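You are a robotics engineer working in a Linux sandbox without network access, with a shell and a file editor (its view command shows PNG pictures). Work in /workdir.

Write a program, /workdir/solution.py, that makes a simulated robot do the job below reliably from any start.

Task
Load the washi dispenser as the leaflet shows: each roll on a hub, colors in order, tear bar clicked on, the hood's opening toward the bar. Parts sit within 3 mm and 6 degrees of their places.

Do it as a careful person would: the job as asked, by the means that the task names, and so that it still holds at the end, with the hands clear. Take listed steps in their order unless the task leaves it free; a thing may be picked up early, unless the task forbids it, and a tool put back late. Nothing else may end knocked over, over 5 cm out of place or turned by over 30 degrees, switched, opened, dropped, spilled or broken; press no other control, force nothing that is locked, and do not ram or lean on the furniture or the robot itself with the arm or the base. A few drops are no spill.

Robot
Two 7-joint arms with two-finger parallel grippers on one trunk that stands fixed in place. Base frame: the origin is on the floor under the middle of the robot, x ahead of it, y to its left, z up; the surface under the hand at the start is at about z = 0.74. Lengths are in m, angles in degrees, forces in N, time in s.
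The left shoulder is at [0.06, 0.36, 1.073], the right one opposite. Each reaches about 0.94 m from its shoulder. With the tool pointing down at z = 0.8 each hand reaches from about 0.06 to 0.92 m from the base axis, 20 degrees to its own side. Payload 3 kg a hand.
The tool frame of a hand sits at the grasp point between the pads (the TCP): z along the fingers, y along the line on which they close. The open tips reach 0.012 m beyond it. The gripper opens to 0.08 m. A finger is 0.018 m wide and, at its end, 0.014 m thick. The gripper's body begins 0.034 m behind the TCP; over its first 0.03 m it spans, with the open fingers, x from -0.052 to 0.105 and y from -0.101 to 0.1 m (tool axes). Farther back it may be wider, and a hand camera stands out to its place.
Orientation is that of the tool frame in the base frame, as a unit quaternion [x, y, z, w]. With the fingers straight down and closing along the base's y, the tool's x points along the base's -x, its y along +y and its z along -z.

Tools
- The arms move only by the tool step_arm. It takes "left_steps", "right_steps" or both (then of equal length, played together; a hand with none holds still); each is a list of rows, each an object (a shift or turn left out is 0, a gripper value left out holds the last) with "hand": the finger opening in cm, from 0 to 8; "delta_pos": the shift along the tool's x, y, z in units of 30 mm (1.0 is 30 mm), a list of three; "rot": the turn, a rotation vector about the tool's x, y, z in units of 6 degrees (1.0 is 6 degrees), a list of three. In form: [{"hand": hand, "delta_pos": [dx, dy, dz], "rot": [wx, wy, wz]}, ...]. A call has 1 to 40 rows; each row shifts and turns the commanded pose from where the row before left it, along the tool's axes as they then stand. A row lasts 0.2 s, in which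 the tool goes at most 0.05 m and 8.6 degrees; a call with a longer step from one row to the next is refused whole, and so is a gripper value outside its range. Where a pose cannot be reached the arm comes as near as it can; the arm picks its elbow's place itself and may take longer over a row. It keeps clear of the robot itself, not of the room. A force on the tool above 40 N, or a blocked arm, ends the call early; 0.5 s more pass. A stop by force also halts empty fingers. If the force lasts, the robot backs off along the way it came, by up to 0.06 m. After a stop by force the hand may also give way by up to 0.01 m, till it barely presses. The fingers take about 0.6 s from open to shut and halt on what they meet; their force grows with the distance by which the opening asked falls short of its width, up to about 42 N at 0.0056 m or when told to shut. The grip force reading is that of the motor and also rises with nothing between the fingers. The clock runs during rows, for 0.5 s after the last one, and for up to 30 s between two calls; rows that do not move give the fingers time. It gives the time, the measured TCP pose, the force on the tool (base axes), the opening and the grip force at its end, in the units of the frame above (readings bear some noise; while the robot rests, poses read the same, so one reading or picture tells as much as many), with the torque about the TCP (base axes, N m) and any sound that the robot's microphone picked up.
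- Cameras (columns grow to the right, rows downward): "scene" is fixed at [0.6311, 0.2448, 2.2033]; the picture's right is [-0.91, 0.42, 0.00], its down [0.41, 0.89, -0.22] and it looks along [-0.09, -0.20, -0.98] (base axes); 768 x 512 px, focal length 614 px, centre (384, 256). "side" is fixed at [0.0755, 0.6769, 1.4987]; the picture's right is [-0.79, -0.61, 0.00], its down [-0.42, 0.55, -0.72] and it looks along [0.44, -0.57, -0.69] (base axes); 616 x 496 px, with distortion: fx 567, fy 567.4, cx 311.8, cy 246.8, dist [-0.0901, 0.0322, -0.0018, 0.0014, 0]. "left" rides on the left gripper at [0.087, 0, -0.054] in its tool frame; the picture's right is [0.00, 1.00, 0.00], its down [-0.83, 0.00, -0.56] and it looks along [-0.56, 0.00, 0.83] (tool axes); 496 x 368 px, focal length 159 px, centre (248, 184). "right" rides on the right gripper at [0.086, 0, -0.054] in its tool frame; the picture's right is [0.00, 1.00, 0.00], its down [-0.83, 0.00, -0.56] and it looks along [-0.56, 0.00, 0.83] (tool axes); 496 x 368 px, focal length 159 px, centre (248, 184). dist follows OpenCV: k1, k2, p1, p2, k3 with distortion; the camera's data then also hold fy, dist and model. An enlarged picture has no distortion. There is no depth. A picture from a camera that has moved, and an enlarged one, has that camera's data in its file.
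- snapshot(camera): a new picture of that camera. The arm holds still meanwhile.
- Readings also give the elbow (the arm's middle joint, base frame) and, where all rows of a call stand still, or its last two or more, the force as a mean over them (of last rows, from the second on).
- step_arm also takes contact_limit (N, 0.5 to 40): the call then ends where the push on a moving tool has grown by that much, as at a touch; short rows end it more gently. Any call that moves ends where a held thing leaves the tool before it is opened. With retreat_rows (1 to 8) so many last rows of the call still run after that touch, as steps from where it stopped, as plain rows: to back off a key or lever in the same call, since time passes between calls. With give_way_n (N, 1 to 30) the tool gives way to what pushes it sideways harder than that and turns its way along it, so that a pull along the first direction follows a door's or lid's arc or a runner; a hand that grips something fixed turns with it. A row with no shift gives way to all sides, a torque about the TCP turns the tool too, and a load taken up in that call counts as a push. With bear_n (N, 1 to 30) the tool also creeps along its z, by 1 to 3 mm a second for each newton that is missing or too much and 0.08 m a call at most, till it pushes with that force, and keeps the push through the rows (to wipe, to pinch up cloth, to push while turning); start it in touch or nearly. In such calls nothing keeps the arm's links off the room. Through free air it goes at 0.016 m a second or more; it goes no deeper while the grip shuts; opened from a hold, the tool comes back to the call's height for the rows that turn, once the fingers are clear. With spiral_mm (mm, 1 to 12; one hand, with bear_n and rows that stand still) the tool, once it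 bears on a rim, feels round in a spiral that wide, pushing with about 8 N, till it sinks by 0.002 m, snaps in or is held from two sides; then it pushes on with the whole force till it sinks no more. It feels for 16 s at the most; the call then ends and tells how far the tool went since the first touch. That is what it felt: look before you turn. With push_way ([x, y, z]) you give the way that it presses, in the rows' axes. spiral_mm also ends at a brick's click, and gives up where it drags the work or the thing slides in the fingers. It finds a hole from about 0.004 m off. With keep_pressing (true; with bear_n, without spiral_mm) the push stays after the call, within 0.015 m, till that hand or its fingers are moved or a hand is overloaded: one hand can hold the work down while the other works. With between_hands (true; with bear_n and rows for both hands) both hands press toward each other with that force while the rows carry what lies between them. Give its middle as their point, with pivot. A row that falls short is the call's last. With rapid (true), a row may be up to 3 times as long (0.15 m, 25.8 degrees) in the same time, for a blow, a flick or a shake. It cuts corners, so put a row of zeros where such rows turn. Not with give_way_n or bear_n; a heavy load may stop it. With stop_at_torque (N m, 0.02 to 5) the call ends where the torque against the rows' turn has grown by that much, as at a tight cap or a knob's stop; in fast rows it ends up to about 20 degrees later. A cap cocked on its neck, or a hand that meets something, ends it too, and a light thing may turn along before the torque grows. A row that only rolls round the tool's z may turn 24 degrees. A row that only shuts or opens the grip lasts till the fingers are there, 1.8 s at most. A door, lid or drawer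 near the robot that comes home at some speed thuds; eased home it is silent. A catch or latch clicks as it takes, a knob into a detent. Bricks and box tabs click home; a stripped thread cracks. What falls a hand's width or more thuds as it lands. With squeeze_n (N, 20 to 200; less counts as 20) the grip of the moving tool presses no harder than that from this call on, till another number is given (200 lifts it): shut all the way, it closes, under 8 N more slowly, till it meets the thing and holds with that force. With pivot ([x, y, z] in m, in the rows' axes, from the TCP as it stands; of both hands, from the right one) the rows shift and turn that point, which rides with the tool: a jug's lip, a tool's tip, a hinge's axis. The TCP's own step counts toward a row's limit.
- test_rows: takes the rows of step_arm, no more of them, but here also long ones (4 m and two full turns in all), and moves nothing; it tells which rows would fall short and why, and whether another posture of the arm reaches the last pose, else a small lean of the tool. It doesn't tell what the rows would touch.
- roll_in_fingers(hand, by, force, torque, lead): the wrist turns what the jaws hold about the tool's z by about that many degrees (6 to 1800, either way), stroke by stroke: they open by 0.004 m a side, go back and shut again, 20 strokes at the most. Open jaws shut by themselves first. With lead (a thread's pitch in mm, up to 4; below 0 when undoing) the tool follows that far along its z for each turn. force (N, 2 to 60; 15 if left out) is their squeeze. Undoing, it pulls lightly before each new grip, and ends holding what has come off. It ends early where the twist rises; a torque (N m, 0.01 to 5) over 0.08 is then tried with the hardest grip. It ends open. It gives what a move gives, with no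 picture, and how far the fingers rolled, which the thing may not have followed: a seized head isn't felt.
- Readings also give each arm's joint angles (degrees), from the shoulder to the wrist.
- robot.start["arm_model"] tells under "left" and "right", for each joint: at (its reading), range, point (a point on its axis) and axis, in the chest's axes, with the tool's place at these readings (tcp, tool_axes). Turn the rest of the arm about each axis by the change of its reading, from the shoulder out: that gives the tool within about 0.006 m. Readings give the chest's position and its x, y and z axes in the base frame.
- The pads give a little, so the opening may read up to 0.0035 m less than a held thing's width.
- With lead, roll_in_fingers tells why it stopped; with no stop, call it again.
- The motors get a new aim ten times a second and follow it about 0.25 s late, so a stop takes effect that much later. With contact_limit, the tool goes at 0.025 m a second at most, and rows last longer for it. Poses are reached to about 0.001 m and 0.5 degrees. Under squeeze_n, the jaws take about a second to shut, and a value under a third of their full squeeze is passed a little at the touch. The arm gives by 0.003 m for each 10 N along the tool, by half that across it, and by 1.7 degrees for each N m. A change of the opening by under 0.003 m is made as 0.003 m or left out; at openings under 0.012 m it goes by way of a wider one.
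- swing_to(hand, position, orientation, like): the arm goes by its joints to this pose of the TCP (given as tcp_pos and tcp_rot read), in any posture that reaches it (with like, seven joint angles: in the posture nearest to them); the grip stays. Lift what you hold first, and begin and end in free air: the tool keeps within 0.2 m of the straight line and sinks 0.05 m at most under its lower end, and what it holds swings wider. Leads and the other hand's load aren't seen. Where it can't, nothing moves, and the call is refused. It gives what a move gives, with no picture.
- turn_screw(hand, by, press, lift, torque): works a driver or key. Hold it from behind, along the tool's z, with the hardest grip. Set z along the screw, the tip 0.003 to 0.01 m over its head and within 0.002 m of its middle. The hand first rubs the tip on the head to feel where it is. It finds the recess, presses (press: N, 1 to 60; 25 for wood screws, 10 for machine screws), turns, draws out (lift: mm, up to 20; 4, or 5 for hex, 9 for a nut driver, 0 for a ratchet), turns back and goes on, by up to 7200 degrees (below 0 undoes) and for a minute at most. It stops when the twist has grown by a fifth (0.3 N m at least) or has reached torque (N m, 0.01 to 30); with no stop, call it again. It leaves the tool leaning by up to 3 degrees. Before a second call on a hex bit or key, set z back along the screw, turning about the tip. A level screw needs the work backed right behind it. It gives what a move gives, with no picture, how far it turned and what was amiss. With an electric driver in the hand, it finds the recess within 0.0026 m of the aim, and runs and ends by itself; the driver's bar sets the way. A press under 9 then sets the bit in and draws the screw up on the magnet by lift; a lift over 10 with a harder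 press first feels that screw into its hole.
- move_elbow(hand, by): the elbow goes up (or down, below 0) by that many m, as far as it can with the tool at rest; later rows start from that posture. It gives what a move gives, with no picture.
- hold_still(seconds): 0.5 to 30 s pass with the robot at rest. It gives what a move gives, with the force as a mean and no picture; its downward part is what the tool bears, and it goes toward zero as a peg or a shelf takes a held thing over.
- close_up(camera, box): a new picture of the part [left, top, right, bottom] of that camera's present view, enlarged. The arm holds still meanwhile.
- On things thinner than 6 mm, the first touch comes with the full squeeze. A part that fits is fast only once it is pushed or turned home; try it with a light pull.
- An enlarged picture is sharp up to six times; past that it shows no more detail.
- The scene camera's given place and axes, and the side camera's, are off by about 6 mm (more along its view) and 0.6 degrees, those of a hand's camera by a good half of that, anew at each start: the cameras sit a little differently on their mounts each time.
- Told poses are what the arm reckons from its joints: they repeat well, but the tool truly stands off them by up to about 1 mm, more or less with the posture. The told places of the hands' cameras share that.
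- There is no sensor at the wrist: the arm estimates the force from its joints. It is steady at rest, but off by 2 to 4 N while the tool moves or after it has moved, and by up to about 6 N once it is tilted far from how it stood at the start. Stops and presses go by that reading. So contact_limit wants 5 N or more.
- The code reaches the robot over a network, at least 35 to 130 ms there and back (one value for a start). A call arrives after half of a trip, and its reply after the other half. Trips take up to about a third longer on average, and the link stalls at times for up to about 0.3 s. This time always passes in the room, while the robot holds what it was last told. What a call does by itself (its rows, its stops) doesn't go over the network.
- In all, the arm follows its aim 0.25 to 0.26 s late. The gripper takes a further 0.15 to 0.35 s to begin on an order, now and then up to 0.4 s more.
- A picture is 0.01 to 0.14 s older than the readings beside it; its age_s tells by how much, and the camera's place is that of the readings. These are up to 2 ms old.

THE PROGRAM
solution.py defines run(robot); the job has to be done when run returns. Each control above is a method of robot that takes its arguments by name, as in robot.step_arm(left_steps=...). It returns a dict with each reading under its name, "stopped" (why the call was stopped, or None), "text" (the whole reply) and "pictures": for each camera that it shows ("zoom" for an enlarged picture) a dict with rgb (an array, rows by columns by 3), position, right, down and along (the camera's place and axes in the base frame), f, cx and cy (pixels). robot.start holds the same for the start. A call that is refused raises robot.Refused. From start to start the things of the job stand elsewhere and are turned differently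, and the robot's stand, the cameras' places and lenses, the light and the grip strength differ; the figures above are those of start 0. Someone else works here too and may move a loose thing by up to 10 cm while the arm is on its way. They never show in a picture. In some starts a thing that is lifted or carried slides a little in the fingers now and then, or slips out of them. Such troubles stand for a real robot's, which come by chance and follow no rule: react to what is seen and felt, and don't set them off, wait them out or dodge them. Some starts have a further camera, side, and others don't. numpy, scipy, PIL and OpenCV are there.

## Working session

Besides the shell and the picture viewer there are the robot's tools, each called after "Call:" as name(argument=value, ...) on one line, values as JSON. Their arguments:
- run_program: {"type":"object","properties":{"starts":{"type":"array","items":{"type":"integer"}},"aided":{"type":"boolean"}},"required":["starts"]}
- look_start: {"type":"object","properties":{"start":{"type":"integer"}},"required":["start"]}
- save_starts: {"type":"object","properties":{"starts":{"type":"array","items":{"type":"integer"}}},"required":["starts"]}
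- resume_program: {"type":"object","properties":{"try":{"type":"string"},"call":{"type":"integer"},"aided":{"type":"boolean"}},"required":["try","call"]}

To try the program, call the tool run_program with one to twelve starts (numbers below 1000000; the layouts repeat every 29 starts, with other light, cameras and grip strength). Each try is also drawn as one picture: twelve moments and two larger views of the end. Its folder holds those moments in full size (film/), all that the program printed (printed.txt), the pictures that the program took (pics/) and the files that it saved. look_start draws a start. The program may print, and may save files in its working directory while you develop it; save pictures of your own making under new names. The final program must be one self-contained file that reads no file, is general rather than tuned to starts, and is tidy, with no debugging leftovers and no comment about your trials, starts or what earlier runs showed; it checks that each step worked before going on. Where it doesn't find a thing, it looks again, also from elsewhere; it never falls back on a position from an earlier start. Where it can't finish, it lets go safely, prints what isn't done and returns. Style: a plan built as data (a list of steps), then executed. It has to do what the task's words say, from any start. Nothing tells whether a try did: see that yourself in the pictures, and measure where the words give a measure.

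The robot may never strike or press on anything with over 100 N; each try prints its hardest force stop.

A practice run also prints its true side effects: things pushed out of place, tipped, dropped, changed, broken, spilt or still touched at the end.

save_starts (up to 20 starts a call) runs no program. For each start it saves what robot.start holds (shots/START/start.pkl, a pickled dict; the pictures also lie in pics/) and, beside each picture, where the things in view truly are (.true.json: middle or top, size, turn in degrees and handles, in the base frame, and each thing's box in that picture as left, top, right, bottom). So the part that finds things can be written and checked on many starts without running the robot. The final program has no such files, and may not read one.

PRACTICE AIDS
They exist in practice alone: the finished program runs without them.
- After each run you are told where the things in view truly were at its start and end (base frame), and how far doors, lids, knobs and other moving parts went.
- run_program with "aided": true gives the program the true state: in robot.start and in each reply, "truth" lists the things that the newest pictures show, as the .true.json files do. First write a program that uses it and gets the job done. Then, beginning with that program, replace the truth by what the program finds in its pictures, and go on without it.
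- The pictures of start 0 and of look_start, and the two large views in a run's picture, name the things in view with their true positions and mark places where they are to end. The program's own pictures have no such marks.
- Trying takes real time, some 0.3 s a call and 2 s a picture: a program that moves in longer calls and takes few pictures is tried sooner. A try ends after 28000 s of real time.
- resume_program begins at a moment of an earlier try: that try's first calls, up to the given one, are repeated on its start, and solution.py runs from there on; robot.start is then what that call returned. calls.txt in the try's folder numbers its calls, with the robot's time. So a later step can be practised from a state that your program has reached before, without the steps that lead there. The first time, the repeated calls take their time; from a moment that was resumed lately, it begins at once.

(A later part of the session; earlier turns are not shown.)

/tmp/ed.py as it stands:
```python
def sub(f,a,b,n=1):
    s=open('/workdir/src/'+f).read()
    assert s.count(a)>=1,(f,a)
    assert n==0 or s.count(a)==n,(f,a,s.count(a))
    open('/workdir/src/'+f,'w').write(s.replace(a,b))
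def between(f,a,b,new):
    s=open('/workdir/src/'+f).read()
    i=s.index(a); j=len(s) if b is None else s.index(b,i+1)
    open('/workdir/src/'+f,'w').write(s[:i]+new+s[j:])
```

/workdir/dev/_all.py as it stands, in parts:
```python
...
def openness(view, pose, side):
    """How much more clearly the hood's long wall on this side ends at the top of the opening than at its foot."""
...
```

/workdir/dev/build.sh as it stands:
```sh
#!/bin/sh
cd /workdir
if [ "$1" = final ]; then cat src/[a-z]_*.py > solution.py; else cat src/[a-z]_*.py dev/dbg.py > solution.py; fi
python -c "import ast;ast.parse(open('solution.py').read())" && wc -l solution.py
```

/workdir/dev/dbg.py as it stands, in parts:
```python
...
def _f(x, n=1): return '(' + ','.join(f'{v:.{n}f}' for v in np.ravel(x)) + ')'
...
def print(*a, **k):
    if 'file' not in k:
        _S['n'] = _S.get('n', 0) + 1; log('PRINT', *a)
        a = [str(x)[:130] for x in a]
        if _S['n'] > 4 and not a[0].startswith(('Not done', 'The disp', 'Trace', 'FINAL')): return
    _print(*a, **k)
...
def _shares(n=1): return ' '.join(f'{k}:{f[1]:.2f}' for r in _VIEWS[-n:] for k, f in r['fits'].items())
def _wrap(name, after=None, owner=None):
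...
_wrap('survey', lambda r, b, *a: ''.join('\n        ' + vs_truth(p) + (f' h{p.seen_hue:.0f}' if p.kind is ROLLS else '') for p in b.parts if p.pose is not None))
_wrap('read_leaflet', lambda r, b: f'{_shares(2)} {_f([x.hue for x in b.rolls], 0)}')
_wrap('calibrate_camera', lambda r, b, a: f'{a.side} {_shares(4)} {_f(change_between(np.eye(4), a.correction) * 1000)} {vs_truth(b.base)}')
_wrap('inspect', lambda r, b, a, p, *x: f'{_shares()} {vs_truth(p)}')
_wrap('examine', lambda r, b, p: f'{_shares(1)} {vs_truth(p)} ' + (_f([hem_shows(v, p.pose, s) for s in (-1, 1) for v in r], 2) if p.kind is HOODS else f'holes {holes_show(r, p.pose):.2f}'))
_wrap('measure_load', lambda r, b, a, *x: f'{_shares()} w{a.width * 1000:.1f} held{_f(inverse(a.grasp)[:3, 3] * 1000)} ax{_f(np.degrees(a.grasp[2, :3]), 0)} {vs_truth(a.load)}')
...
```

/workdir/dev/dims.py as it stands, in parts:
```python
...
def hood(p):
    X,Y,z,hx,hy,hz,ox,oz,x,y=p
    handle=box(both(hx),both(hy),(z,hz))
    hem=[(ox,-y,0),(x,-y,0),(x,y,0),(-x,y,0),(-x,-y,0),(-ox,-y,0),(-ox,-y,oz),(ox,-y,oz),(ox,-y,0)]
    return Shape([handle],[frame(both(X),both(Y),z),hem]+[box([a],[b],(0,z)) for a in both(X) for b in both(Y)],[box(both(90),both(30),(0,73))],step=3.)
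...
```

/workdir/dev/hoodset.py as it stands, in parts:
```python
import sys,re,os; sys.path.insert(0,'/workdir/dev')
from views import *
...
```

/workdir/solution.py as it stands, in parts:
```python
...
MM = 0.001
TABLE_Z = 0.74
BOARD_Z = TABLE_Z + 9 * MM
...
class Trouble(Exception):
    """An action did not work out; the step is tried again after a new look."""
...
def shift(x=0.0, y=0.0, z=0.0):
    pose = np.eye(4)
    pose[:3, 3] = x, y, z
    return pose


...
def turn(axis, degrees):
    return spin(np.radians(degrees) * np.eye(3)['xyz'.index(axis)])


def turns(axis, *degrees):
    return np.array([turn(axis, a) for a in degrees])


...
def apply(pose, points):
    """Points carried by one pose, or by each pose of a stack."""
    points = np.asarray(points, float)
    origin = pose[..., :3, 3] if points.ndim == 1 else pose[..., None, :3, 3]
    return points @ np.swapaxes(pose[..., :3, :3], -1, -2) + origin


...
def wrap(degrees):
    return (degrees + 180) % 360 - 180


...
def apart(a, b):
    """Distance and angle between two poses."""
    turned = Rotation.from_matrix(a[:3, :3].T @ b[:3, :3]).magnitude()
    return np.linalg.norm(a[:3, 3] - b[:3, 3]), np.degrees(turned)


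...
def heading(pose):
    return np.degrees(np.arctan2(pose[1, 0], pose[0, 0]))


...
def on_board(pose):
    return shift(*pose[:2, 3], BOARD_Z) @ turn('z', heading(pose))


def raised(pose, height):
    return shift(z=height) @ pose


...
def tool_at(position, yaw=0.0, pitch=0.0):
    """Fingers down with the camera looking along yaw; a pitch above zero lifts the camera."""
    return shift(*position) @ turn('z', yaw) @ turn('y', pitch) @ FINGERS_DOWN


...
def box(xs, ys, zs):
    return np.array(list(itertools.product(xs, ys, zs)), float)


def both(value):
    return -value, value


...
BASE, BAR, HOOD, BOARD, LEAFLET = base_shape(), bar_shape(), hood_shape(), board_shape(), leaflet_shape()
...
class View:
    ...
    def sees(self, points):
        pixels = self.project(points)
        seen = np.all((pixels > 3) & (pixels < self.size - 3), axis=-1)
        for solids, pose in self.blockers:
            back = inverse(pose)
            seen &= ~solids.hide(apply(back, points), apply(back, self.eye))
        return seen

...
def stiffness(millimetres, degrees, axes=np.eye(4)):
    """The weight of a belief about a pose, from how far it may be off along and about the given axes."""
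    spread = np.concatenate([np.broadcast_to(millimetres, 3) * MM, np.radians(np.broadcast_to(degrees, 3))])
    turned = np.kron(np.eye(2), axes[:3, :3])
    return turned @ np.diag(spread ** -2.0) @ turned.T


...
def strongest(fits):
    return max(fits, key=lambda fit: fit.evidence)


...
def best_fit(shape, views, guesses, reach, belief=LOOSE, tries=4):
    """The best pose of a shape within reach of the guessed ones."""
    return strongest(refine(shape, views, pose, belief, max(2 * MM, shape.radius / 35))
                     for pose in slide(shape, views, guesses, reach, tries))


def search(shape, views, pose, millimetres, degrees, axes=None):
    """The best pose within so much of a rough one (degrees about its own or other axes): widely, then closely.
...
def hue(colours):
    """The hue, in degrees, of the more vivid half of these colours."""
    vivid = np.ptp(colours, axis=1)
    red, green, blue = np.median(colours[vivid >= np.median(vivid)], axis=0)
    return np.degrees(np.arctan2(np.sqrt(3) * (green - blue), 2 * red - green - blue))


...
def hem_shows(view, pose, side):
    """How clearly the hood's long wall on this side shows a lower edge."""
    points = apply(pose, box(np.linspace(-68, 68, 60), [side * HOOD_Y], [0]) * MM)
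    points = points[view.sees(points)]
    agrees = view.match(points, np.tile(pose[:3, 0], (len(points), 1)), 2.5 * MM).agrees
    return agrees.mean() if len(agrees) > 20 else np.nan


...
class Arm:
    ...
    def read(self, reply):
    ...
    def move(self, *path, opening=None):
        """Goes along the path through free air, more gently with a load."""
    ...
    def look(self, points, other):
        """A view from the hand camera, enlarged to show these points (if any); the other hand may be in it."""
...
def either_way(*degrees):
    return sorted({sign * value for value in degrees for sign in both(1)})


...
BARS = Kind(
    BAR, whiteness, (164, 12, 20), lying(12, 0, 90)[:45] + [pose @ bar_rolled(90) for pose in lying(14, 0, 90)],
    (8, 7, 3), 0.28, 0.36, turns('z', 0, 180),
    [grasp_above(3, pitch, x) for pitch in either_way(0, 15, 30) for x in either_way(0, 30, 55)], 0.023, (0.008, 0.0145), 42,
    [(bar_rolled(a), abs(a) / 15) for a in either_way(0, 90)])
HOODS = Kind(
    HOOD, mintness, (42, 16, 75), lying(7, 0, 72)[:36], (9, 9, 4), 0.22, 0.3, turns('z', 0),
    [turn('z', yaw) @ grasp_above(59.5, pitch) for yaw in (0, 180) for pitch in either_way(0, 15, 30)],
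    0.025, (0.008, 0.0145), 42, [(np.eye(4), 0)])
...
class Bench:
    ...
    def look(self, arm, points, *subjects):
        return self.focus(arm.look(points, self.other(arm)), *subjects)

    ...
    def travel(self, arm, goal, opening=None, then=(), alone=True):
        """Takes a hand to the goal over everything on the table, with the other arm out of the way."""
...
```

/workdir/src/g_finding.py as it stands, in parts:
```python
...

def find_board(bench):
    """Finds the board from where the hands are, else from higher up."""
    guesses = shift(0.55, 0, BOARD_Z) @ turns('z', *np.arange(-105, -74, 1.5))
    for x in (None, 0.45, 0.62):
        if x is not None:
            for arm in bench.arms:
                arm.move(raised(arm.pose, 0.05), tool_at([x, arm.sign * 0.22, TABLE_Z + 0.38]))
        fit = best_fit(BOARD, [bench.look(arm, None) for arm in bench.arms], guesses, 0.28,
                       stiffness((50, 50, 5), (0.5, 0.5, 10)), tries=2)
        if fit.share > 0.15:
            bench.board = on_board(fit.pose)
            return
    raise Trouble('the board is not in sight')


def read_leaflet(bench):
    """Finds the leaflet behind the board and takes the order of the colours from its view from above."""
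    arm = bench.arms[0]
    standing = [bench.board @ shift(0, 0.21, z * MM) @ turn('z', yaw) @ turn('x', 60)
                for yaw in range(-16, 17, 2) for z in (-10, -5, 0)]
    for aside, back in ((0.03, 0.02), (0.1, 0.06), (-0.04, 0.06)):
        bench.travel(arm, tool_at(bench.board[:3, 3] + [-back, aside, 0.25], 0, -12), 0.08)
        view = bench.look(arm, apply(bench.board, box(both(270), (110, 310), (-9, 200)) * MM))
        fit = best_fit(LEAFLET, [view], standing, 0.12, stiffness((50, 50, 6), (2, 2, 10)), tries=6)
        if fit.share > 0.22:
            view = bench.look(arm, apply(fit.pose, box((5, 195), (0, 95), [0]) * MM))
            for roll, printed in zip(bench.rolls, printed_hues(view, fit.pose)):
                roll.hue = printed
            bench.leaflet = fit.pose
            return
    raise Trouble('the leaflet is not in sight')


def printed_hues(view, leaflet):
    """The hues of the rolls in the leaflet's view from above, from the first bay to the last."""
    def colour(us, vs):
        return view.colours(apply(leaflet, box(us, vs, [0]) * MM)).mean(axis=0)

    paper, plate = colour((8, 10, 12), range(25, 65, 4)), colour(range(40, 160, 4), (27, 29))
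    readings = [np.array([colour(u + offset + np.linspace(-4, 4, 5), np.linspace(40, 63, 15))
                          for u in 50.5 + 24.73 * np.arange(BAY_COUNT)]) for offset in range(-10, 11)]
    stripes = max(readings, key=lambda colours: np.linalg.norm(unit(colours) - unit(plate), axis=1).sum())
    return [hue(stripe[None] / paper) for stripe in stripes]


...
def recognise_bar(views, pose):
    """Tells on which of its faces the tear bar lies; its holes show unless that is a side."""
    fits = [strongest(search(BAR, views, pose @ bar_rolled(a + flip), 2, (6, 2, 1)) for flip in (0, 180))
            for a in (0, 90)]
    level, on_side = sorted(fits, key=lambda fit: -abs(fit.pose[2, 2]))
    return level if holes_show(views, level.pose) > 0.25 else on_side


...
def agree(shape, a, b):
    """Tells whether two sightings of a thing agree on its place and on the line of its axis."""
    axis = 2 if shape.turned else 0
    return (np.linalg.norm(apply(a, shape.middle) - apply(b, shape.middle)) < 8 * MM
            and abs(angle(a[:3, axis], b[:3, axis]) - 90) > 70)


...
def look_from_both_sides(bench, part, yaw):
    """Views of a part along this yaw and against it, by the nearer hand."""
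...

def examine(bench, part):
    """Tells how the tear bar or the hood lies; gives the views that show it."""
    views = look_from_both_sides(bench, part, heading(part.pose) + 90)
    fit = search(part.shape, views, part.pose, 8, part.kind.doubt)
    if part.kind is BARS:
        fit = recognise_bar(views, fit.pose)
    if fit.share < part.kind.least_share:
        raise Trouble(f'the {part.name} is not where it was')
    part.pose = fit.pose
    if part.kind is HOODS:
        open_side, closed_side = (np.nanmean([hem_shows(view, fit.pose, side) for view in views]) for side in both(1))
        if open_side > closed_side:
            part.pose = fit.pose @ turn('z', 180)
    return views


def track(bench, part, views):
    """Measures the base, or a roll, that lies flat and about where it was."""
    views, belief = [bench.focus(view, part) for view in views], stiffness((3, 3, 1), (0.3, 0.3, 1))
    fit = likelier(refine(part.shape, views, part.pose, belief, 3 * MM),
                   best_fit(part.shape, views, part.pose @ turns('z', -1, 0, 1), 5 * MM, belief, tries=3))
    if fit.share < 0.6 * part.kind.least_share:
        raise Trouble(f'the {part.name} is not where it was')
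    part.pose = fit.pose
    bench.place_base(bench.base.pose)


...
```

```bash
cd /workdir; python - <<'E'
import sys; sys.path.insert(0,'/workdir/dev')
from ed import *
between('g_finding.py','def find_board(bench):','def printed_hues','''def find_board(bench):
    """Looks for the board from where the hands are, and from higher up until two sightings agree."""
    regions = [shift(x, y, BOARD_Z) @ turns('z', *np.arange(-102, -77, 1.5))
               for x in np.linspace(0.3, 0.78, 5) for y in either_way(0, 0.15)]
    belief, sightings = stiffness((50, 50, 5), (0.5, 0.5, 10)), []
    for x in (None, 0.5, 0.38, 0.6):
        if x is not None:
            for arm in bench.arms:
                arm.move(raised(arm.pose, 0.02), tool_at([x, arm.sign * 0.22, TABLE_Z + 0.36]))
        views = [bench.look(arm, None) for arm in bench.arms]
        fit = strongest(best_fit(BOARD, views, guesses, 0.09, belief, tries=2) for guesses in regions)
        if fit.share > 0.15:
            if any(apart(fit.pose, earlier)[0] < 0.025 for earlier in sightings):
                bench.board = on_board(fit.pose)
                return
            sightings.append(fit.pose)
    raise Trouble('the board is not in sight')


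def find_leaflet(bench, arm):
    """The best match for the leaflet, which leans back behind the board."""
    view = bench.look(arm, apply(bench.board, box(both(300), (110, 310), (-9, 200)) * MM))
    leaning = np.array([shift(0, 0.21, z * MM) @ turn('z', yaw) @ turn('x', 60)
                        for yaw in range(-16, 17, 2) for z in (-10, -5, 0)])
    fit = strongest(best_fit(LEAFLET, [view], bench.board @ shift(x * MM) @ leaning, 0.04,
                             stiffness((50, 50, 6), (2, 2, 10))) for x in range(-120, 121, 40))
    return strongest([fit, search(LEAFLET, [view], fit.pose, 15, (2, 2, 3), np.eye(4))])


def read_leaflet(bench):
    """Takes the order of the colours from the leaflet's view from above, once two readings agree."""
    readings = []
    for arm, aside in zip(bench.arms * 2, (0.03, -0.06, -0.03, -0.12)):
        bench.travel(arm, tool_at(bench.board[:3, 3] + [-0.01, aside, 0.25], 0, -12), 0.08)
        fit = find_leaflet(bench, arm)
        drawing = apply(fit.pose, box(range(5, 196, 19), (20, 70), [0]) * MM)
        view = bench.look(arm, drawing)
        if fit.share > 0.3 and view.sees(drawing[:-2]).all():
            hues = printed_hues(view, fit.pose)
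            if any(np.abs(wrap(hues - earlier)).max() < 40 for earlier in readings):
                for roll, printed in zip(bench.rolls, hues):
                    roll.hue = printed
                bench.leaflet = fit.pose
                return
            readings.append(hues)
    raise Trouble('the leaflet cannot be read')


''')
sub('g_finding.py',"    return [hue(stripe[None] / paper) for stripe in stripes]","    return np.array([hue(stripe[None] / paper) for stripe in stripes])")
sub('g_finding.py',"""        drawing = apply(fit.pose, box(range(5, 196, 19), (20, 70), [0]) * MM)
        view = bench.look(arm, drawing)
        if fit.share > 0.3 and view.sees(drawing[:-2]).all():""","""        view = bench.look(arm, apply(fit.pose, box((0, 195), (0, 95), [0]) * MM))
        if fit.share > 0.3 and view.sees(apply(fit.pose, box(range(10, 161, 15), (27, 63), [0]) * MM)).all():""")
between('g_finding.py','def examine(bench, part):','def track(','''def find_opening(bench, hood, views):
    """Tells on which side the hood is open, with views from more sides where that hardly shows."""
    def evidence():
        return sum(openness(view, hood.pose, -1) - openness(view, hood.pose, 1) for view in views)

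    for yaw in 60, 120:
        if abs(evidence()) < 0.3:
            views = views + look_from_both_sides(bench, hood, heading(hood.pose) + yaw)
    if evidence() < 0:
        hood.pose = hood.pose @ turn('z', 180)


def examine(bench, part):
    """Tells how the tear bar or the hood lies; gives the views that show it."""
    views = look_from_both_sides(bench, part, heading(part.pose) + 90)
    fit = search(part.shape, views, part.pose, 8, part.kind.doubt)
    if part.kind is BARS:
        fit = recognise_bar(views, fit.pose)
    if fit.share < part.kind.least_share:
        raise Trouble(f'the {part.name} is not where it was')
    part.pose = fit.pose
    if part.kind is HOODS:
        find_opening(bench, part, views)
    return views


''')
s=open('dev/dbg.py').read()
s=s.replace("_f([hem_shows(v, p.pose, s) for s in (-1, 1) for v in r], 2)","_f([openness(v, p.pose, s) for s in (-1, 1) for v in r], 2)")
s=s.replace("_wrap('read_leaflet', lambda r, b: f'{_shares(2)} ","_wrap('find_leaflet', lambda r, b, a: f'{a.side} {r.share:.2f}')\n_wrap('printed_hues', lambda r, *a: _f(r, 0))\n_wrap('find_board', lambda r, b: f'{_shares(8)} {_f(b.board[:2, 3], 3)}')\n_wrap('read_leaflet', lambda r, b: f'{_shares(2)} ")
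open('dev/dbg.py','w').write(s)
E
dev/build.sh; cat dev/sum.py
cat >> solution.py <<'E'
def calibrate_cameras(bench): raise SystemExit
E
```

```text
2025 solution.py
import sys,re,glob
for f in sorted(glob.glob(f'/workdir/runs/{sys.argv[1]}*/log.txt')):
    L=open(f).read().split('\n'); name=f.split('/')[-2]
    print(name, [l.split()[0]+'s '+l.split()[-1] for l in L if 'END cpu' in l], 'ferry',sum('> ferry' in l for l in L),'unwind',sum('unwind' in l for l in L),'stops',sum('STOP' in l for l in L))
    n=0
    for i,l in enumerate(L):
        if 'PRINT' in l or 'Traceback' in l or 'confirm_mounted False' in l or 'other arm' in l:
            n+=1
            if n<=int(sys.argv[2]) if len(sys.argv)>2 else n<=5 or 'Not done' in l or 'loaded' in l: print('   ',i+1,re.sub(r'\s+',' ',l)[:170])
    E=[re.search(r'(\(.*?\))',l).group(1) for l in L if 'confirm_mounted True' in l and '(' in l]
    if E: print('    seats',*E)
```

Call:
run_program(starts=[67,64,68,66,55,51,73,36,56,38], aided=true)

```text
start 67: the program ran to its end; ended at 30 s after 18 calls; force stops 0; side effects: none; picture: runs/025_start67/film.png
truly, at the start (base frame, m): dispenser base middle [0.399, 0.012, 0.773], turned -90.0 degrees; tape hub middle [0.242, -0.273, 0.763], turned -115.0 degrees; wide washi roll middle [0.544, 0.039, 0.755], turned -84.0 degrees; tape hub middle [0.356, -0.32, 0.763], turned 157.0 degrees; wide washi roll middle [0.515, -0.082, 0.757], turned -142.0 degrees; tape hub middle [0.526, -0.27, 0.763], turned -156.0 degrees; wide washi roll middle [0.401, 0.305, 0.757], turned -52.0 degrees; tape hub middle [0.251, 0.004, 0.763], turned 80.0 degrees; wide washi roll middle [0.281, 0.086, 0.757], turned -138.0 degrees; tape hub middle [0.312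, -0.257, 0.763], turned 146.0 degrees; wide washi roll middle [0.253, 0.346, 0.757], turned 75.0 degrees; dispenser hood middle [0.437, 0.188, 0.785], turned -7.0 degrees; tear bar middle [0.468, -0.232, 0.763], turned -90.0 degrees; dispenser leaflet middle [0.698, 0.018, 0.873], turned -91.0 degrees; dispenser board middle [0.387, 0.012, 0.749], turned -90.0 degrees
truly, at the end (base frame, m): dispenser base middle [0.399, 0.012, 0.773], turned -90.0 degrees; tape hub middle [0.242, -0.273, 0.763], turned -115.0 degrees; wide washi roll middle [0.544, 0.039, 0.755], turned -84.0 degrees; tape hub middle [0.356, -0.32, 0.763], turned 157.0 degrees; wide washi roll middle [0.515, -0.082, 0.757], turned -142.0 degrees; tape hub middle [0.526, -0.27, 0.763], turned -156.0 degrees; wide washi roll middle [0.401, 0.305, 0.757], turned -52.0 degrees; tape hub middle [0.251, 0.004, 0.763], turned 80.0 degrees; wide washi roll middle [0.281, 0.086, 0.757], turned -138.0 degrees; tape hub middle [0.312, -0.257, 0.763], turned 146.0 degrees; wide washi roll middle [0.253, 0.346, 0.757], turned 75.0 degrees; dispenser hood middle [0.437, 0.188, 0.785], turned -7.0 degrees; tear bar middle [0.468, -0.232, 0.763], turned -90.0 degrees; dispenser board middle [0.387, 0.012, 0.749], turned -90.0 degrees; dispenser leaflet middle [0.698, 0.018, 0.873], turned -91.0 degrees

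start 64: the program ran to its end; ended at 30 s after 18 calls; force stops 0; side effects: none; picture: runs/025_start64/film.png
truly, at the start (base frame, m): dispenser base middle [0.615, 0.025, 0.773], turned -79.0 degrees; tape hub middle [0.674, -0.193, 0.763], turned -172.0 degrees; wide washi roll middle [0.456, -0.11, 0.757], turned 20.0 degrees; tape hub middle [0.519, -0.393, 0.763], turned 13.0 degrees; wide washi roll middle [0.456, 0.196, 0.757], turned -46.0 degrees; tape hub middle [0.482, -0.291, 0.763], turned -29.0 degrees; wide washi roll middle [0.465, 0.014, 0.757], turned -52.0 degrees; tape hub middle [0.598, -0.183, 0.763], turned -27.0 degrees; wide washi roll middle [0.579, 0.349, 0.757], turned -24.0 degrees; tape hub middle [0.462, -0.238, 0.763], turned 165.0 degrees; wide washi roll middle [0.499, 0.331, 0.757], turned -131.0 degrees; dispenser hood middle [0.668, 0.232, 0.785], turned -89.0 degrees; tear bar middle [0.643, -0.322, 0.762], turned -122.0 degrees; dispenser board middle [0.581, -0.014, 0.749], turned -89.0 degrees
truly, at the end (base frame, m): dispenser base middle [0.615, 0.025, 0.773], turned -79.0 degrees; tape hub middle [0.674, -0.193, 0.763], turned -172.0 degrees; wide washi roll middle [0.456, -0.11, 0.757], turned 20.0 degrees; tape hub middle [0.519, -0.393, 0.763], turned 13.0 degrees; wide washi roll middle [0.456, 0.196, 0.757], turned -46.0 degrees; tape hub middle [0.482, -0.291, 0.763], turned -29.0 degrees; wide washi roll middle [0.465, 0.014, 0.757], turned -52.0 degrees; tape hub middle [0.598, -0.183, 0.763], turned -27.0 degrees; wide washi roll middle [0.579, 0.349, 0.757], turned -24.0 degrees; tape hub middle [0.462, -0.238, 0.763], turned 165.0 degrees; wide washi roll middle [0.499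, 0.331, 0.757], turned -131.0 degrees; dispenser hood middle [0.668, 0.232, 0.785], turned -89.0 degrees; tear bar middle [0.643, -0.322, 0.762], turned -122.0 degrees; dispenser board middle [0.581, -0.014, 0.749], turned -89.0 degrees; dispenser leaflet middle [0.899, -0.121, 0.873], turned -92.0 degrees

start 68: the program ran to its end; ended at 31 s after 18 calls; force stops 0; side effects: none; picture: runs/025_start68/film.png
truly, at the start (base frame, m): dispenser base middle [0.624, 0.016, 0.773], turned 171.0 degrees; tape hub middle [0.569, -0.098, 0.763], turned -9.0 degrees; wide washi roll middle [0.452, 0.033, 0.757], turned -92.0 degrees; tape hub middle [0.498, -0.322, 0.763], turned 121.0 degrees; wide washi roll middle [0.479, 0.234, 0.757], turned -15.0 degrees; tape hub middle [0.578, -0.317, 0.763], turned -139.0 degrees; wide washi roll middle [0.557, 0.345, 0.757], turned -166.0 degrees; tape hub middle [0.452, 0.095, 0.763], turned 164.0 degrees; wide washi roll middle [0.602, 0.238, 0.757], turned -47.0 degrees; tape hub middle [0.615, -0.234, 0.763], turned -19.0 degrees; wide washi roll middle [0.628, 0.41, 0.757], turned 175.0 degrees; dispenser hood middle [0.689, 0.28, 0.785], turned -90.0 degrees; tear bar middle [0.739, -0.265, 0.755], turned -118.0 degrees; dispenser leaflet middle [0.894, 0.125, 0.873], turned -84.0 degrees; dispenser board middle [0.598, 0.036, 0.749], turned -90.0 degrees; burnisher middle [0.485, -0.64, 0.752], turned -86.0 degrees
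truly, at the end (base frame, m): dispenser base middle [0.624, 0.016, 0.773], turned 171.0 degrees; tape hub middle [0.569, -0.098, 0.763], turned -9.0 degrees; wide washi roll middle [0.452, 0.033, 0.757], turned -92.0 degrees; tape hub middle [0.498, -0.322, 0.763], turned 121.0 degrees; wide washi roll middle [0.479, 0.234, 0.757], turned -15.0 degrees; tape hub middle [0.578, -0.317, 0.763], turned -139.0 degrees; wide washi roll middle [0.557, 0.345, 0.757], turned -166.0 degrees; tape hub middle [0.452, 0.095, 0.763], turned 164.0 degrees; wide washi roll middle [0.602, 0.238, 0.757], turned -47.0 degrees; tape hub middle [0.615, -0.234, 0.763], turned -19.0 degrees; wide washi roll middle [0.628, 0.41, 0.757], turned 175.0 degrees; dispenser hood middle [0.689, 0.28, 0.785], turned -90.0 degrees; tear bar middle [0.739, -0.265, 0.755], turned -118.0 degrees; dispenser board middle [0.598, 0.036, 0.749], turned -90.0 degrees; dispenser leaflet middle [0.894, 0.125, 0.873], turned -84.0 degrees

start 66: the program ran to its end; ended at 34 s after 18 calls; force stops 0; side effects: none; picture: runs/025_start66/film.png
truly, at the start (base frame, m): dispenser base middle [0.515, -0.168, 0.773], turned -170.0 degrees; tape hub middle [0.765, -0.278, 0.754], turned 3.0 degrees; wide washi roll middle [0.611, 0.058, 0.757], turned -117.0 degrees; tape hub middle [0.542, -0.479, 0.763], turned -163.0 degrees; wide washi roll middle [0.469, -0.017, 0.757], turned -54.0 degrees; tape hub middle [0.517, -0.371, 0.763], turned 135.0 degrees; wide washi roll middle [0.455, 0.127, 0.757], turned 12.0 degrees; tape hub middle [0.453, -0.339, 0.763], turned 99.0 degrees; wide washi roll middle [0.725, -0.024, 0.757], turned -175.0 degrees; tape hub middle [0.621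, -0.472, 0.763], turned 82.0 degrees; wide washi roll middle [0.438, 0.261, 0.754], turned -88.0 degrees; dispenser hood middle [0.567, 0.303, 0.782], turned -174.0 degrees; tear bar middle [0.678, -0.384, 0.763], turned 81.0 degrees; dispenser board middle [0.6, -0.1, 0.749], turned -90.0 degrees; burnisher middle [0.485, -0.79, 0.752], turned -86.0 degrees
truly, at the end (base frame, m): dispenser base middle [0.515, -0.168, 0.773], turned -170.0 degrees; tape hub middle [0.765, -0.278, 0.754], turned 3.0 degrees; wide washi roll middle [0.611, 0.058, 0.757], turned -117.0 degrees; tape hub middle [0.542, -0.479, 0.763], turned -163.0 degrees; wide washi roll middle [0.469, -0.017, 0.757], turned -54.0 degrees; tape hub middle [0.517, -0.371, 0.763], turned 135.0 degrees; wide washi roll middle [0.455, 0.127, 0.757], turned 12.0 degrees; tape hub middle [0.453, -0.339, 0.763], turned 99.0 degrees; wide washi roll middle [0.725, -0.024, 0.757], turned -175.0 degrees; tape hub middle [0.621, -0.472, 0.763], turned 82.0 degrees; wide washi roll middle [0.438, 0.261, 0.754], turned -88.0 degrees; dispenser hood middle [0.567, 0.303, 0.782], turned -174.0 degrees; tear bar middle [0.678, -0.384, 0.763], turned 81.0 degrees; dispenser board middle [0.6, -0.1, 0.749], turned -90.0 degrees; dispenser leaflet middle [0.886, -0.012, 0.873], turned -93.0 degrees

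start 55: the program ran to its end; ended at 31 s after 18 calls; force stops 0; side effects: none; picture: runs/025_start55/film.png
truly, at the start (base frame, m): dispenser base middle [0.651, 0.083, 0.773], turned 15.0 degrees; tape hub middle [0.788, 0.008, 0.763], turned -1.0 degrees; wide washi roll middle [0.716, 0.321, 0.757], turned -125.0 degrees; tape hub middle [0.833, -0.23, 0.763], turned -86.0 degrees; wide washi roll middle [0.82, 0.227, 0.757], turned -96.0 degrees; tape hub middle [0.655, -0.2, 0.763], turned -92.0 degrees; wide washi roll middle [0.582, 0.436, 0.754], turned -17.0 degrees; tape hub middle [0.753, -0.067, 0.763], turned -71.0 degrees; wide washi roll middle [0.538, 0.209, 0.753], turned -147.0 degrees; tape hub middle [0.717, -0.221, 0.763], turned 116.0 degrees; wide washi roll middle [0.556, 0.309, 0.757], turned 88.0 degrees; dispenser hood middle [0.839, 0.372, 0.781], turned -91.0 degrees; tear bar middle [0.722, -0.313, 0.755], turned -26.0 degrees; dispenser board middle [0.707, 0.049, 0.749], turned -89.0 degrees
truly, at the end (base frame, m): dispenser base middle [0.651, 0.083, 0.773], turned 15.0 degrees; tape hub middle [0.788, 0.008, 0.763], turned -1.0 degrees; wide washi roll middle [0.716, 0.321, 0.757], turned -125.0 degrees; tape hub middle [0.833, -0.23, 0.763], turned -86.0 degrees; wide washi roll middle [0.82, 0.227, 0.757], turned -96.0 degrees; tape hub middle [0.655, -0.2, 0.763], turned -92.0 degrees; wide washi roll middle [0.582, 0.436, 0.754], turned -17.0 degrees; tape hub middle [0.753, -0.067, 0.763], turned -71.0 degrees; wide washi roll middle [0.538, 0.209, 0.753], turned -147.0 degrees; tape hub middle [0.717, -0.221, 0.763], turned 116.0 degrees; wide washi roll middle [0.556, 0.309, 0.757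], turned 88.0 degrees; dispenser hood middle [0.839, 0.372, 0.781], turned -91.0 degrees; tear bar middle [0.722, -0.313, 0.755], turned -26.0 degrees; dispenser board middle [0.707, 0.049, 0.749], turned -89.0 degrees; dispenser leaflet middle [1.005, 0.123, 0.873], turned -89.0 degrees

start 51: the program ran to its end; ended at 32 s after 18 calls; force stops 0; side effects: none; picture: runs/025_start51/film.png
truly, at the start (base frame, m): dispenser base middle [0.709, 0.01, 0.773], turned 27.0 degrees; tape hub middle [0.568, -0.017, 0.763], turned -10.0 degrees; wide washi roll middle [0.657, 0.327, 0.757], turned 94.0 degrees; tape hub middle [0.639, -0.363, 0.755], turned 177.0 degrees; wide washi roll middle [0.604, 0.179, 0.757], turned -134.0 degrees; tape hub middle [0.581, -0.316, 0.763], turned 162.0 degrees; wide washi roll middle [0.562, 0.085, 0.757], turned 178.0 degrees; tape hub middle [0.524, -0.222, 0.755], turned -73.0 degrees; wide washi roll middle [0.762, 0.212, 0.757], turned 110.0 degrees; tape hub middle [0.699, -0.324, 0.763], turned -135.0 degrees; wide washi roll middle [0.543, 0.418, 0.755], turned 71.0 degrees; dispenser hood middle [0.794, 0.37, 0.785], turned -47.0 degrees; tear bar middle [0.724, -0.233, 0.762], turned 15.0 degrees
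truly, at the end (base frame, m): dispenser base middle [0.709, 0.01, 0.773], turned 27.0 degrees; tape hub middle [0.568, -0.017, 0.763], turned -10.0 degrees; wide washi roll middle [0.657, 0.327, 0.757], turned 94.0 degrees; tape hub middle [0.639, -0.363, 0.755], turned 177.0 degrees; wide washi roll middle [0.604, 0.179, 0.757], turned -134.0 degrees; tape hub middle [0.581, -0.316, 0.763], turned 162.0 degrees; wide washi roll middle [0.562, 0.085, 0.757], turned 178.0 degrees; tape hub middle [0.524, -0.222, 0.755], turned -73.0 degrees; wide washi roll middle [0.762, 0.212, 0.757], turned 110.0 degrees; tape hub middle [0.699, -0.324, 0.763], turned -135.0 degrees; wide washi roll middle [0.543, 0.418, 0.755], turned 71.0 degrees; dispenser hood middle [0.794, 0.37, 0.785], turned -47.0 degrees; tear bar middle [0.724, -0.233, 0.762], turned 15.0 degrees; dispenser board middle [0.7, 0.05, 0.749], turned -90.0 degrees; dispenser leaflet middle [0.997, 0.019, 0.873], turned -80.0 degrees

start 73: the program ran to its end; ended at 31 s after 18 calls; force stops 0; side effects: none; picture: runs/025_start73/film.png
truly, at the start (base frame, m): dispenser base middle [0.536, 0.165, 0.773], turned 165.0 degrees; tape hub middle [0.619, -0.01, 0.763], turned -10.0 degrees; wide washi roll middle [0.382, 0.094, 0.757], turned -88.0 degrees; tape hub middle [0.376, -0.138, 0.763], turned -55.0 degrees; wide washi roll middle [0.343, 0.023, 0.755], turned 130.0 degrees; tape hub middle [0.362, -0.311, 0.755], turned -19.0 degrees; wide washi roll middle [0.338, 0.388, 0.754], turned 10.0 degrees; tape hub middle [0.518, -0.009, 0.763], turned 3.0 degrees; wide washi roll middle [0.339, 0.235, 0.754], turned 76.0 degrees; tape hub middle [0.566, -0.163,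 0.763], turned 112.0 degrees; wide washi roll middle [0.434, 0.487, 0.755], turned -136.0 degrees; dispenser hood middle [0.592, 0.413, 0.785], turned -130.0 degrees; tear bar middle [0.5, -0.267, 0.755], turned -8.0 degrees; dispenser leaflet middle [0.812, 0.015, 0.873], turned -102.0 degrees; dispenser board middle [0.5, 0.1, 0.749], turned -90.0 degrees
truly, at the end (base frame, m): dispenser base middle [0.536, 0.165, 0.773], turned 165.0 degrees; tape hub middle [0.619, -0.01, 0.763], turned -10.0 degrees; wide washi roll middle [0.382, 0.094, 0.757], turned -88.0 degrees; tape hub middle [0.376, -0.138, 0.763], turned -55.0 degrees; wide washi roll middle [0.343, 0.023, 0.755], turned 130.0 degrees; tape hub middle [0.362, -0.311, 0.755], turned -19.0 degrees; wide washi roll middle [0.338, 0.388, 0.754], turned 10.0 degrees; tape hub middle [0.518, -0.009, 0.763], turned 3.0 degrees; wide washi roll middle [0.339, 0.235, 0.754], turned 76.0 degrees; tape hub middle [0.566, -0.163, 0.763], turned 112.0 degrees; wide washi roll middle [0.434, 0.487, 0.755], turned -136.0 degrees; dispenser hood middle [0.592, 0.413, 0.785], turned -130.0 degrees; tear bar middle [0.5, -0.267, 0.755], turned -8.0 degrees; dispenser board middle [0.5, 0.1, 0.749], turned -90.0 degrees; dispenser leaflet middle [0.812, 0.015, 0.873], turned -102.0 degrees

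start 36: the program ran to its end; ended at 32 s after 18 calls; force stops 0; side effects: none; picture: runs/025_start36/film.png
truly, at the start (base frame, m): dispenser base middle [0.56, 0.027, 0.773], turned 130.0 degrees; tape hub middle [0.491, -0.197, 0.763], turned -157.0 degrees; wide washi roll middle [0.705, 0.011, 0.757], turned 25.0 degrees; tape hub middle [0.504, -0.395, 0.755], turned 6.0 degrees; wide washi roll middle [0.517, 0.246, 0.757], turned 11.0 degrees; tape hub middle [0.647, -0.307, 0.763], turned 126.0 degrees; wide washi roll middle [0.548, 0.388, 0.757], turned 97.0 degrees; tape hub middle [0.598, -0.125, 0.763], turned 26.0 degrees; wide washi roll middle [0.604, 0.203, 0.757], turned 161.0 degrees; tape hub middle [0.53, -0.272, 0.763], turned -63.0 degrees; wide washi roll middle [0.458, 0.351, 0.754], turned 116.0 degrees; dispenser hood middle [0.736, 0.335, 0.784], turned -21.0 degrees; tear bar middle [0.698, -0.235, 0.763], turned -90.0 degrees; dispenser board middle [0.62, 0.011, 0.749], turned -90.0 degrees
truly, at the end (base frame, m): dispenser base middle [0.56, 0.027, 0.773], turned 130.0 degrees; tape hub middle [0.491, -0.197, 0.763], turned -157.0 degrees; wide washi roll middle [0.705, 0.011, 0.757], turned 25.0 degrees; tape hub middle [0.504, -0.395, 0.755], turned 6.0 degrees; wide washi roll middle [0.517, 0.246, 0.757], turned 11.0 degrees; tape hub middle [0.647, -0.307, 0.763], turned 126.0 degrees; wide washi roll middle [0.548, 0.388, 0.757], turned 97.0 degrees; tape hub middle [0.598, -0.125, 0.763], turned 26.0 degrees; wide washi roll middle [0.604, 0.203, 0.757], turned 161.0 degrees; tape hub middle [0.53, -0.272, 0.763], turned -63.0 degrees; wide washi roll middle [0.458, 0.351, 0.754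], turned 116.0 degrees; dispenser hood middle [0.736, 0.335, 0.784], turned -21.0 degrees; tear bar middle [0.698, -0.235, 0.763], turned -90.0 degrees; dispenser board middle [0.62, 0.011, 0.749], turned -90.0 degrees; dispenser leaflet middle [0.914, -0.075, 0.873], turned -92.0 degrees

start 56: the program ran to its end; ended at 29 s after 18 calls; force stops 0; side effects: none; picture: runs/025_start56/film.png
truly, at the start (base frame, m): dispenser base middle [0.612, 0.05, 0.773], turned -90.0 degrees; tape hub middle [0.778, -0.141, 0.755], turned -92.0 degrees; wide washi roll middle [0.49, 0.406, 0.757], turned -86.0 degrees; tape hub middle [0.562, -0.291, 0.763], turned 12.0 degrees; wide washi roll middle [0.516, 0.321, 0.757], turned -150.0 degrees; tape hub middle [0.483, -0.361, 0.755], turned 13.0 degrees; wide washi roll middle [0.641, 0.211, 0.757], turned 141.0 degrees; tape hub middle [0.481, -0.033, 0.763], turned 31.0 degrees; wide washi roll middle [0.469, 0.085, 0.757], turned 9.0 degrees; tape hub middle [0.462, -0.188, 0.763], turned -31.0 degrees; wide washi roll middle [0.714, 0.124, 0.757], turned 32.0 degrees; dispenser hood middle [0.754, 0.365, 0.783], turned -163.0 degrees; tear bar middle [0.648, -0.22, 0.762], turned -62.0 degrees; dispenser board middle [0.6, 0.05, 0.749], turned -90.0 degrees; burnisher middle [0.485, -0.64, 0.752], turned -86.0 degrees; caddy middle [0.635, -0.68, 0.757], turned -90.0 degrees
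truly, at the end (base frame, m): dispenser base middle [0.612, 0.05, 0.773], turned -90.0 degrees; tape hub middle [0.778, -0.141, 0.755], turned -92.0 degrees; wide washi roll middle [0.49, 0.406, 0.757], turned -86.0 degrees; tape hub middle [0.562, -0.291, 0.763], turned 12.0 degrees; wide washi roll middle [0.516, 0.321, 0.757], turned -150.0 degrees; tape hub middle [0.483, -0.361, 0.755], turned 13.0 degrees; wide washi roll middle [0.641, 0.211, 0.757], turned 141.0 degrees; tape hub middle [0.481, -0.033, 0.763], turned 31.0 degrees; wide washi roll middle [0.469, 0.085, 0.757], turned 9.0 degrees; tape hub middle [0.462, -0.188, 0.763], turned -31.0 degrees; wide washi roll middle [0.714, 0.124, 0.757], turned 32.0 degrees; dispenser hood middle [0.754, 0.365, 0.783], turned -163.0 degrees; tear bar middle [0.648, -0.22, 0.762], turned -62.0 degrees; dispenser board middle [0.6, 0.05, 0.749], turned -90.0 degrees; dispenser leaflet middle [0.917, -0.025, 0.873], turned -95.0 degrees

start 38: the program ran to its end; ended at 32 s after 18 calls; force stops 0; side effects: none; picture: runs/025_start38/film.png
truly, at the start (base frame, m): dispenser base middle [0.399, 0.013, 0.773], turned -90.0 degrees; tape hub middle [0.243, -0.273, 0.763], turned -115.0 degrees; wide washi roll middle [0.544, 0.039, 0.755], turned -84.0 degrees; tape hub middle [0.356, -0.32, 0.763], turned 157.0 degrees; wide washi roll middle [0.515, -0.082, 0.757], turned -142.0 degrees; tape hub middle [0.527, -0.27, 0.763], turned -156.0 degrees; wide washi roll middle [0.4, 0.306, 0.757], turned -52.0 degrees; tape hub middle [0.251, 0.004, 0.763], turned 80.0 degrees; wide washi roll middle [0.281, 0.086, 0.757], turned -138.0 degrees; tape hub middle [0.312, -0.257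, 0.763], turned 146.0 degrees; wide washi roll middle [0.253, 0.346, 0.757], turned 75.0 degrees; dispenser hood middle [0.437, 0.188, 0.785], turned -7.0 degrees; tear bar middle [0.468, -0.232, 0.763], turned -90.0 degrees; dispenser leaflet middle [0.698, 0.019, 0.873], turned -91.0 degrees; dispenser board middle [0.387, 0.013, 0.749], turned -90.0 degrees
truly, at the end (base frame, m): dispenser base middle [0.399, 0.013, 0.773], turned -90.0 degrees; tape hub middle [0.243, -0.273, 0.763], turned -115.0 degrees; wide washi roll middle [0.544, 0.039, 0.755], turned -84.0 degrees; tape hub middle [0.356, -0.32, 0.763], turned 157.0 degrees; wide washi roll middle [0.515, -0.082, 0.757], turned -142.0 degrees; tape hub middle [0.527, -0.27, 0.763], turned -156.0 degrees; wide washi roll middle [0.4, 0.306, 0.757], turned -52.0 degrees; tape hub middle [0.251, 0.004, 0.763], turned 80.0 degrees; wide washi roll middle [0.281, 0.086, 0.757], turned -138.0 degrees; tape hub middle [0.312, -0.257, 0.763], turned 146.0 degrees; wide washi roll middle [0.253, 0.346, 0.757], turned 75.0 degrees; dispenser hood middle [0.437, 0.188, 0.785], turned -7.0 degrees; tear bar middle [0.468, -0.232, 0.763], turned -90.0 degrees; dispenser board middle [0.387, 0.013, 0.749], turned -90.0 degrees; dispenser leaflet middle [0.698, 0.019, 0.873], turned -91.0 degrees
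```

```bash
cd /workdir; dev/build.sh; for d in runs/025_*; do echo ${d#*start} $(grep -E "find_board|find_leaflet|printed_hues|PRINT" $d/log.txt | sed -E 's/^ +[0-9]+ c[0-9]+ +v[0-9]+ +//; s/find_board|BOARD:|find_leaflet|printed_hues//g'); done
```

```text
2025 solution.py
36 0.38 0.38 0.36 0.36 (0.623,0.008) [11s] left 0.45 (5,31,55,112,-79) right 0.45 (5,31,56,114,-84)
38 0.31 0.31 0.30 0.30 (0.384,0.011) [11s] left 0.40 (5,27,56,120,-90) right 0.43 (5,28,57,119,-91)
51 0.27 0.27 0.28 0.28 (0.697,0.053) [12s] left 0.40 (7,30,55,113,-83) right 0.47 (8,30,54,113,-80)
55 0.39 0.39 0.38 0.38 (0.708,0.051) [11s] left 0.44 (6,29,55,114,-80) right 0.48 (6,30,56,115,-88)
56 0.24 0.24 0.27 0.27 (0.600,0.055) [11s] left 0.49 (5,29,56,123,-97) right 0.49 (5,29,56,123,-100)
64 0.36 0.36 0.31 0.31 (0.590,-0.018) [10s] left 0.44 (6,30,56,117,-90) right 0.46 (6,30,56,118,-91)
66 0.21 0.21 0.27 0.27 (0.596,-0.099) [11s] left 0.36 (0,27,58,128,-105) right 0.38 (-0,27,57,127,-103)
67 0.29 0.29 0.22 0.22 (0.390,0.012) [10s] left 0.40 (4,27,57,123,-100) right 0.46 (4,28,57,123,-100)
68 0.32 0.32 0.31 0.31 (0.598,0.041) [10s] left 0.44 (8,29,54,112,-80) right 0.42 (8,29,55,114,-85)
73 0.36 0.36 0.28 0.28 (0.504,0.101) [12s] left 0.48 (6,28,55,122,-103) right 0.44 (6,26,54,121,-103)
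```

```bash
cd /workdir; cat src/[a-z]_*.py > /tmp/all.py; awk 'length>120{print FILENAME":"FNR": "$0}' src/*.py; python - <<'E'
import ast,re,collections
s=open('/tmp/all.py').read(); t=ast.parse(s)
names=collections.Counter(re.findall(r'[A-Za-z_]\w*',s))
for n in ast.walk(t):
    if isinstance(n,(ast.FunctionDef,ast.ClassDef)) and names[n.name]<2: print('unused def',n.name)
    if isinstance(n,ast.Name) and isinstance(n.ctx,ast.Store) and names[n.id]<2: print('unused name',n.id,n.lineno)
    if isinstance(n,ast.Attribute) and isinstance(n.ctx,ast.Store) and names[n.attr]<2: print('unused attr',n.attr)
    if isinstance(n,ast.FunctionDef):
        used={x.id for x in ast.walk(n) if isinstance(x,ast.Name)}
        for a in n.args.args:
            if a.arg not in used and a.arg!='self': print('unused arg',n.name,a.arg)
E
python -m pyflakes /tmp/all.py 2>&1 | head
```

```text
src/d_arm.py:95:                              @ turn('z', yaw + t * (goal_yaw - yaw)) @ spin(lean + t * (goal_lean - lean)) @ FINGERS_DOWN)
src/e_parts.py:71:     + [grasp_at(-3, pitch) for pitch in either_way(90, 105, 120, 140, 160)] + HUB_BY_ITS_AXLE, 0.044, (0.025, 0.037), 25,
src/e_parts.py:77:     [grasp_above(3, pitch, x) for pitch in either_way(0, 15, 30) for x in either_way(0, 30, 55)], 0.023, (0.008, 0.0145), 42,
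src/i_job.py:61:         return seat_cost(bench, bench.other(arm) if grasp is ROLL_FROM_ABOVE else arm, roll, [roll.seat], ROLL_ON_EDGE)[0]
unused def run
unused def __post_init__
unused arg sequel arm
python3.13: No module named pyflakes
```

```bash
cd /workdir; for f in runs/01[5-9]_*/log.txt runs/02[0-4]_*/log.txt; do grep -H -B2 -E "STOP.*held thing|PRINT.*(left the fingers|does not sit|turned too far)" $f | grep -v -E "unwind|^--|test_rows" | sed -E 's/runs\///; s/\/log.txt[-:] +/ /; s/ +/ /g; s/J\(.*//; s/the commanded.*//' | cut -c1-135; done | head -70
```

```text
015_start4 508 c409 v82 choose hub left cost 1.3 (0.456,-0.304,0.776) yaw-116 lean16
015_start4 513 c413 v82 feel short 0.6
015_start4 516 c417 v82 STOP stopped in row 1 (left hand): the held thing left the tool; 
017_start17 319 c249 v70 choose hub left cost 1.0 (0.467,-0.139,0.777) yaw-17 lean1
017_start17 324 c253 v70 feel short 0.3
017_start17 329 c258 v70 STOP stopped in row 6 (left hand): the held thing left the tool; 
017_start17 1794 c1635 v971 ! survey the base is not in sight BASE:0.49
017_start17 1794 c1635 v971 > withdraw
017_start17 1803 c1637 v971 STOP stopped in row 8 (right hand): the held thing left the tool; 
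018_start17 469 c423 v108 STOP stopped in row 3 (right hand): the held thing left the tool; 
018_start2 658 c523 v106 ! confirm_mounted the roll 4 does not sit in its place BASE:0.30 ROLL_ON_HUB:0.43
018_start2 658 c523 v106 ! check_assembly the roll 4 does not sit in its place BASE:0.30 ROLL_ON_HUB:0.43
018_start2 658 c523 v106 PRINT check the rolls: the roll 4 does not sit in its place
018_start3 771 c638 v148 ! confirm_mounted the roll 4 does not sit in its place BASE:0.38 ROLL_ON_HUB:0.47
018_start3 771 c638 v148 ! check_assembly the roll 4 does not sit in its place BASE:0.38 ROLL_ON_HUB:0.47
018_start3 771 c638 v148 PRINT check the rolls: the roll 4 does not sit in its place
018_start7 620 c499 v98 ! confirm_mounted the roll 4 does not sit in its place BASE:0.41 ROLL_ON_HUB:0.40
018_start7 620 c499 v98 ! check_assembly the roll 4 does not sit in its place BASE:0.41 ROLL_ON_HUB:0.40
018_start7 620 c499 v98 PRINT check the rolls: the roll 4 does not sit in its place
019_start12 685 c472 v97 choose hub right cost 0.5 (0.604,0.164,0.777) yaw90 lean16
019_start12 690 c476 v97 feel short 1.1
019_start12 694 c479 v97 STOP stopped in row 2 (right hand): the held thing left the tool; 
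019_start12 700 c482 v97 ! set_down the hub has left the fingers HUB:0.86
019_start12 700 c482 v97 ! empty_hands the hub has left the fingers HUB:0.86
019_start12 700 c482 v97 PRINT empty the hands: the hub has left the fingers
019_start17 954 c724 v191 PRINT empty the hands: the left arm did not get where it was sent (stopped in row 2 (left hand): the force on
019_start17 954 c724 v191 > withdraw
019_start17 955 c725 v191 STOP stopped in row 4 (left hand): the held thing left the tool; 
019_start17 958 c727 v191 ! set_down the hood has left the fingers HOOD:0.36
019_start17 958 c727 v191 ! empty_hands the hood has left the fingers HOOD:0.36
019_start17 958 c727 v191 PRINT empty the hands: the hood has left the fingers
020_start17 568 c433 v110 choose hub right cost 1.3 (0.523,-0.276,0.777) yaw104 lean16
020_start17 573 c437 v110 feel short 0.3
020_start17 578 c441 v110 STOP stopped in row 11 (right hand): the held thing left the tool; 
020_start17 830 c610 v150 ! turn_bar_over the tear bar has turned too far in the fingers BAR:0.39
020_start17 830 c610 v150 ! click_bar the tear bar has turned too far in the fingers BAR:0.39
020_start17 830 c610 v150 PRINT click the tear bar on: the tear bar has turned too far in the fingers
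020_start17 903 c656 v163 ! turn_bar_over the tear bar does not sit in the fingers as it should BAR:0.58
020_start17 903 c656 v163 ! click_bar the tear bar does not sit in the fingers as it should BAR:0.58
020_start17 903 c656 v163 PRINT click the tear bar on: the tear bar does not sit in the fingers as it should
020_start17 1086 c762 v187 choose hood left cost 1.0 (0.742,0.255,0.822) yaw100 lean16
020_start17 1091 c766 v187 feel short 0.4
020_start17 1098 c771 v187 STOP stopped in row 17 (left hand): the held thing left the tool; 
020_start17 1136 c793 v195 choose hood left cost 1.8 (0.642,0.214,0.820) yaw175 lean1
020_start17 1142 c797 v195 feel short 0.4
020_start17 1144 c799 v195 STOP stopped in row 2 (left hand): the held thing left the tool; 
020_start4 216 c161 v46 choose hub right cost 0.0 (0.653,-0.136,0.779) yaw6 lean0
020_start4 221 c165 v46 feel short 0.8
020_start4 226 c170 v46 STOP stopped in row 6 (right hand): the held thing left the tool; 
020_start4 376 c285 v76 choose hub right cost 0.5 (0.581,-0.386,0.779) yaw6 lean0
020_start4 381 c289 v76 feel short 0.3
020_start4 386 c293 v76 STOP stopped in row 12 (right hand): the held thing left the tool; 
021_start32 785 c591 v159 ! measure_load the hub does not sit in the fingers as it should HUB:0.26
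021_start32 785 c591 v159 ! insert_hub the hub does not sit in the fingers as it should HUB:0.26
021_start32 785 c591 v159 PRINT put a hub into roll 5: the hub does not sit in the fingers as it should
021_start51 562 c415 v85 ! measure_load the hub does not sit in the fingers as it should HUB:0.29
021_start51 562 c415 v85 ! insert_hub the hub does not sit in the fingers as it should HUB:0.29
021_start51 562 c415 v85 PRINT put a hub into roll 5: the hub does not sit in the fingers as it should
021_start52 784 c561 v105 choose hood left cost 0.4 (0.802,0.265,0.818) yaw-152 lean5
021_start52 790 c565 v105 feel short 0.3
021_start52 794 c569 v105 STOP stopped in row 4 (left hand): the held thing left the tool; 
022_start55 119 c88 v36 choose hub right cost 0.0 (0.752,-0.067,0.779) yaw90 lean0
022_start55 124 c92 v36 feel short 0.5
022_start55 126 c94 v36 STOP stopped in row 2 (right hand): the held thing left the tool; 
022_start60 611 c468 v108 feel short 0.4
022_start60 613 c470 v108 vantage (-20,-40,0)
022_start60 617 c472 v108 STOP stopped in row 13 (right hand): the held thing left the tool; 
022_start60 809 c620 v141 feel short 0.5
022_start60 811 c622 v141 vantage (-40,-80,0)
022_start60 813 c624 v141 STOP stopped in row 6 (left hand): the held thing left the tool; 
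```

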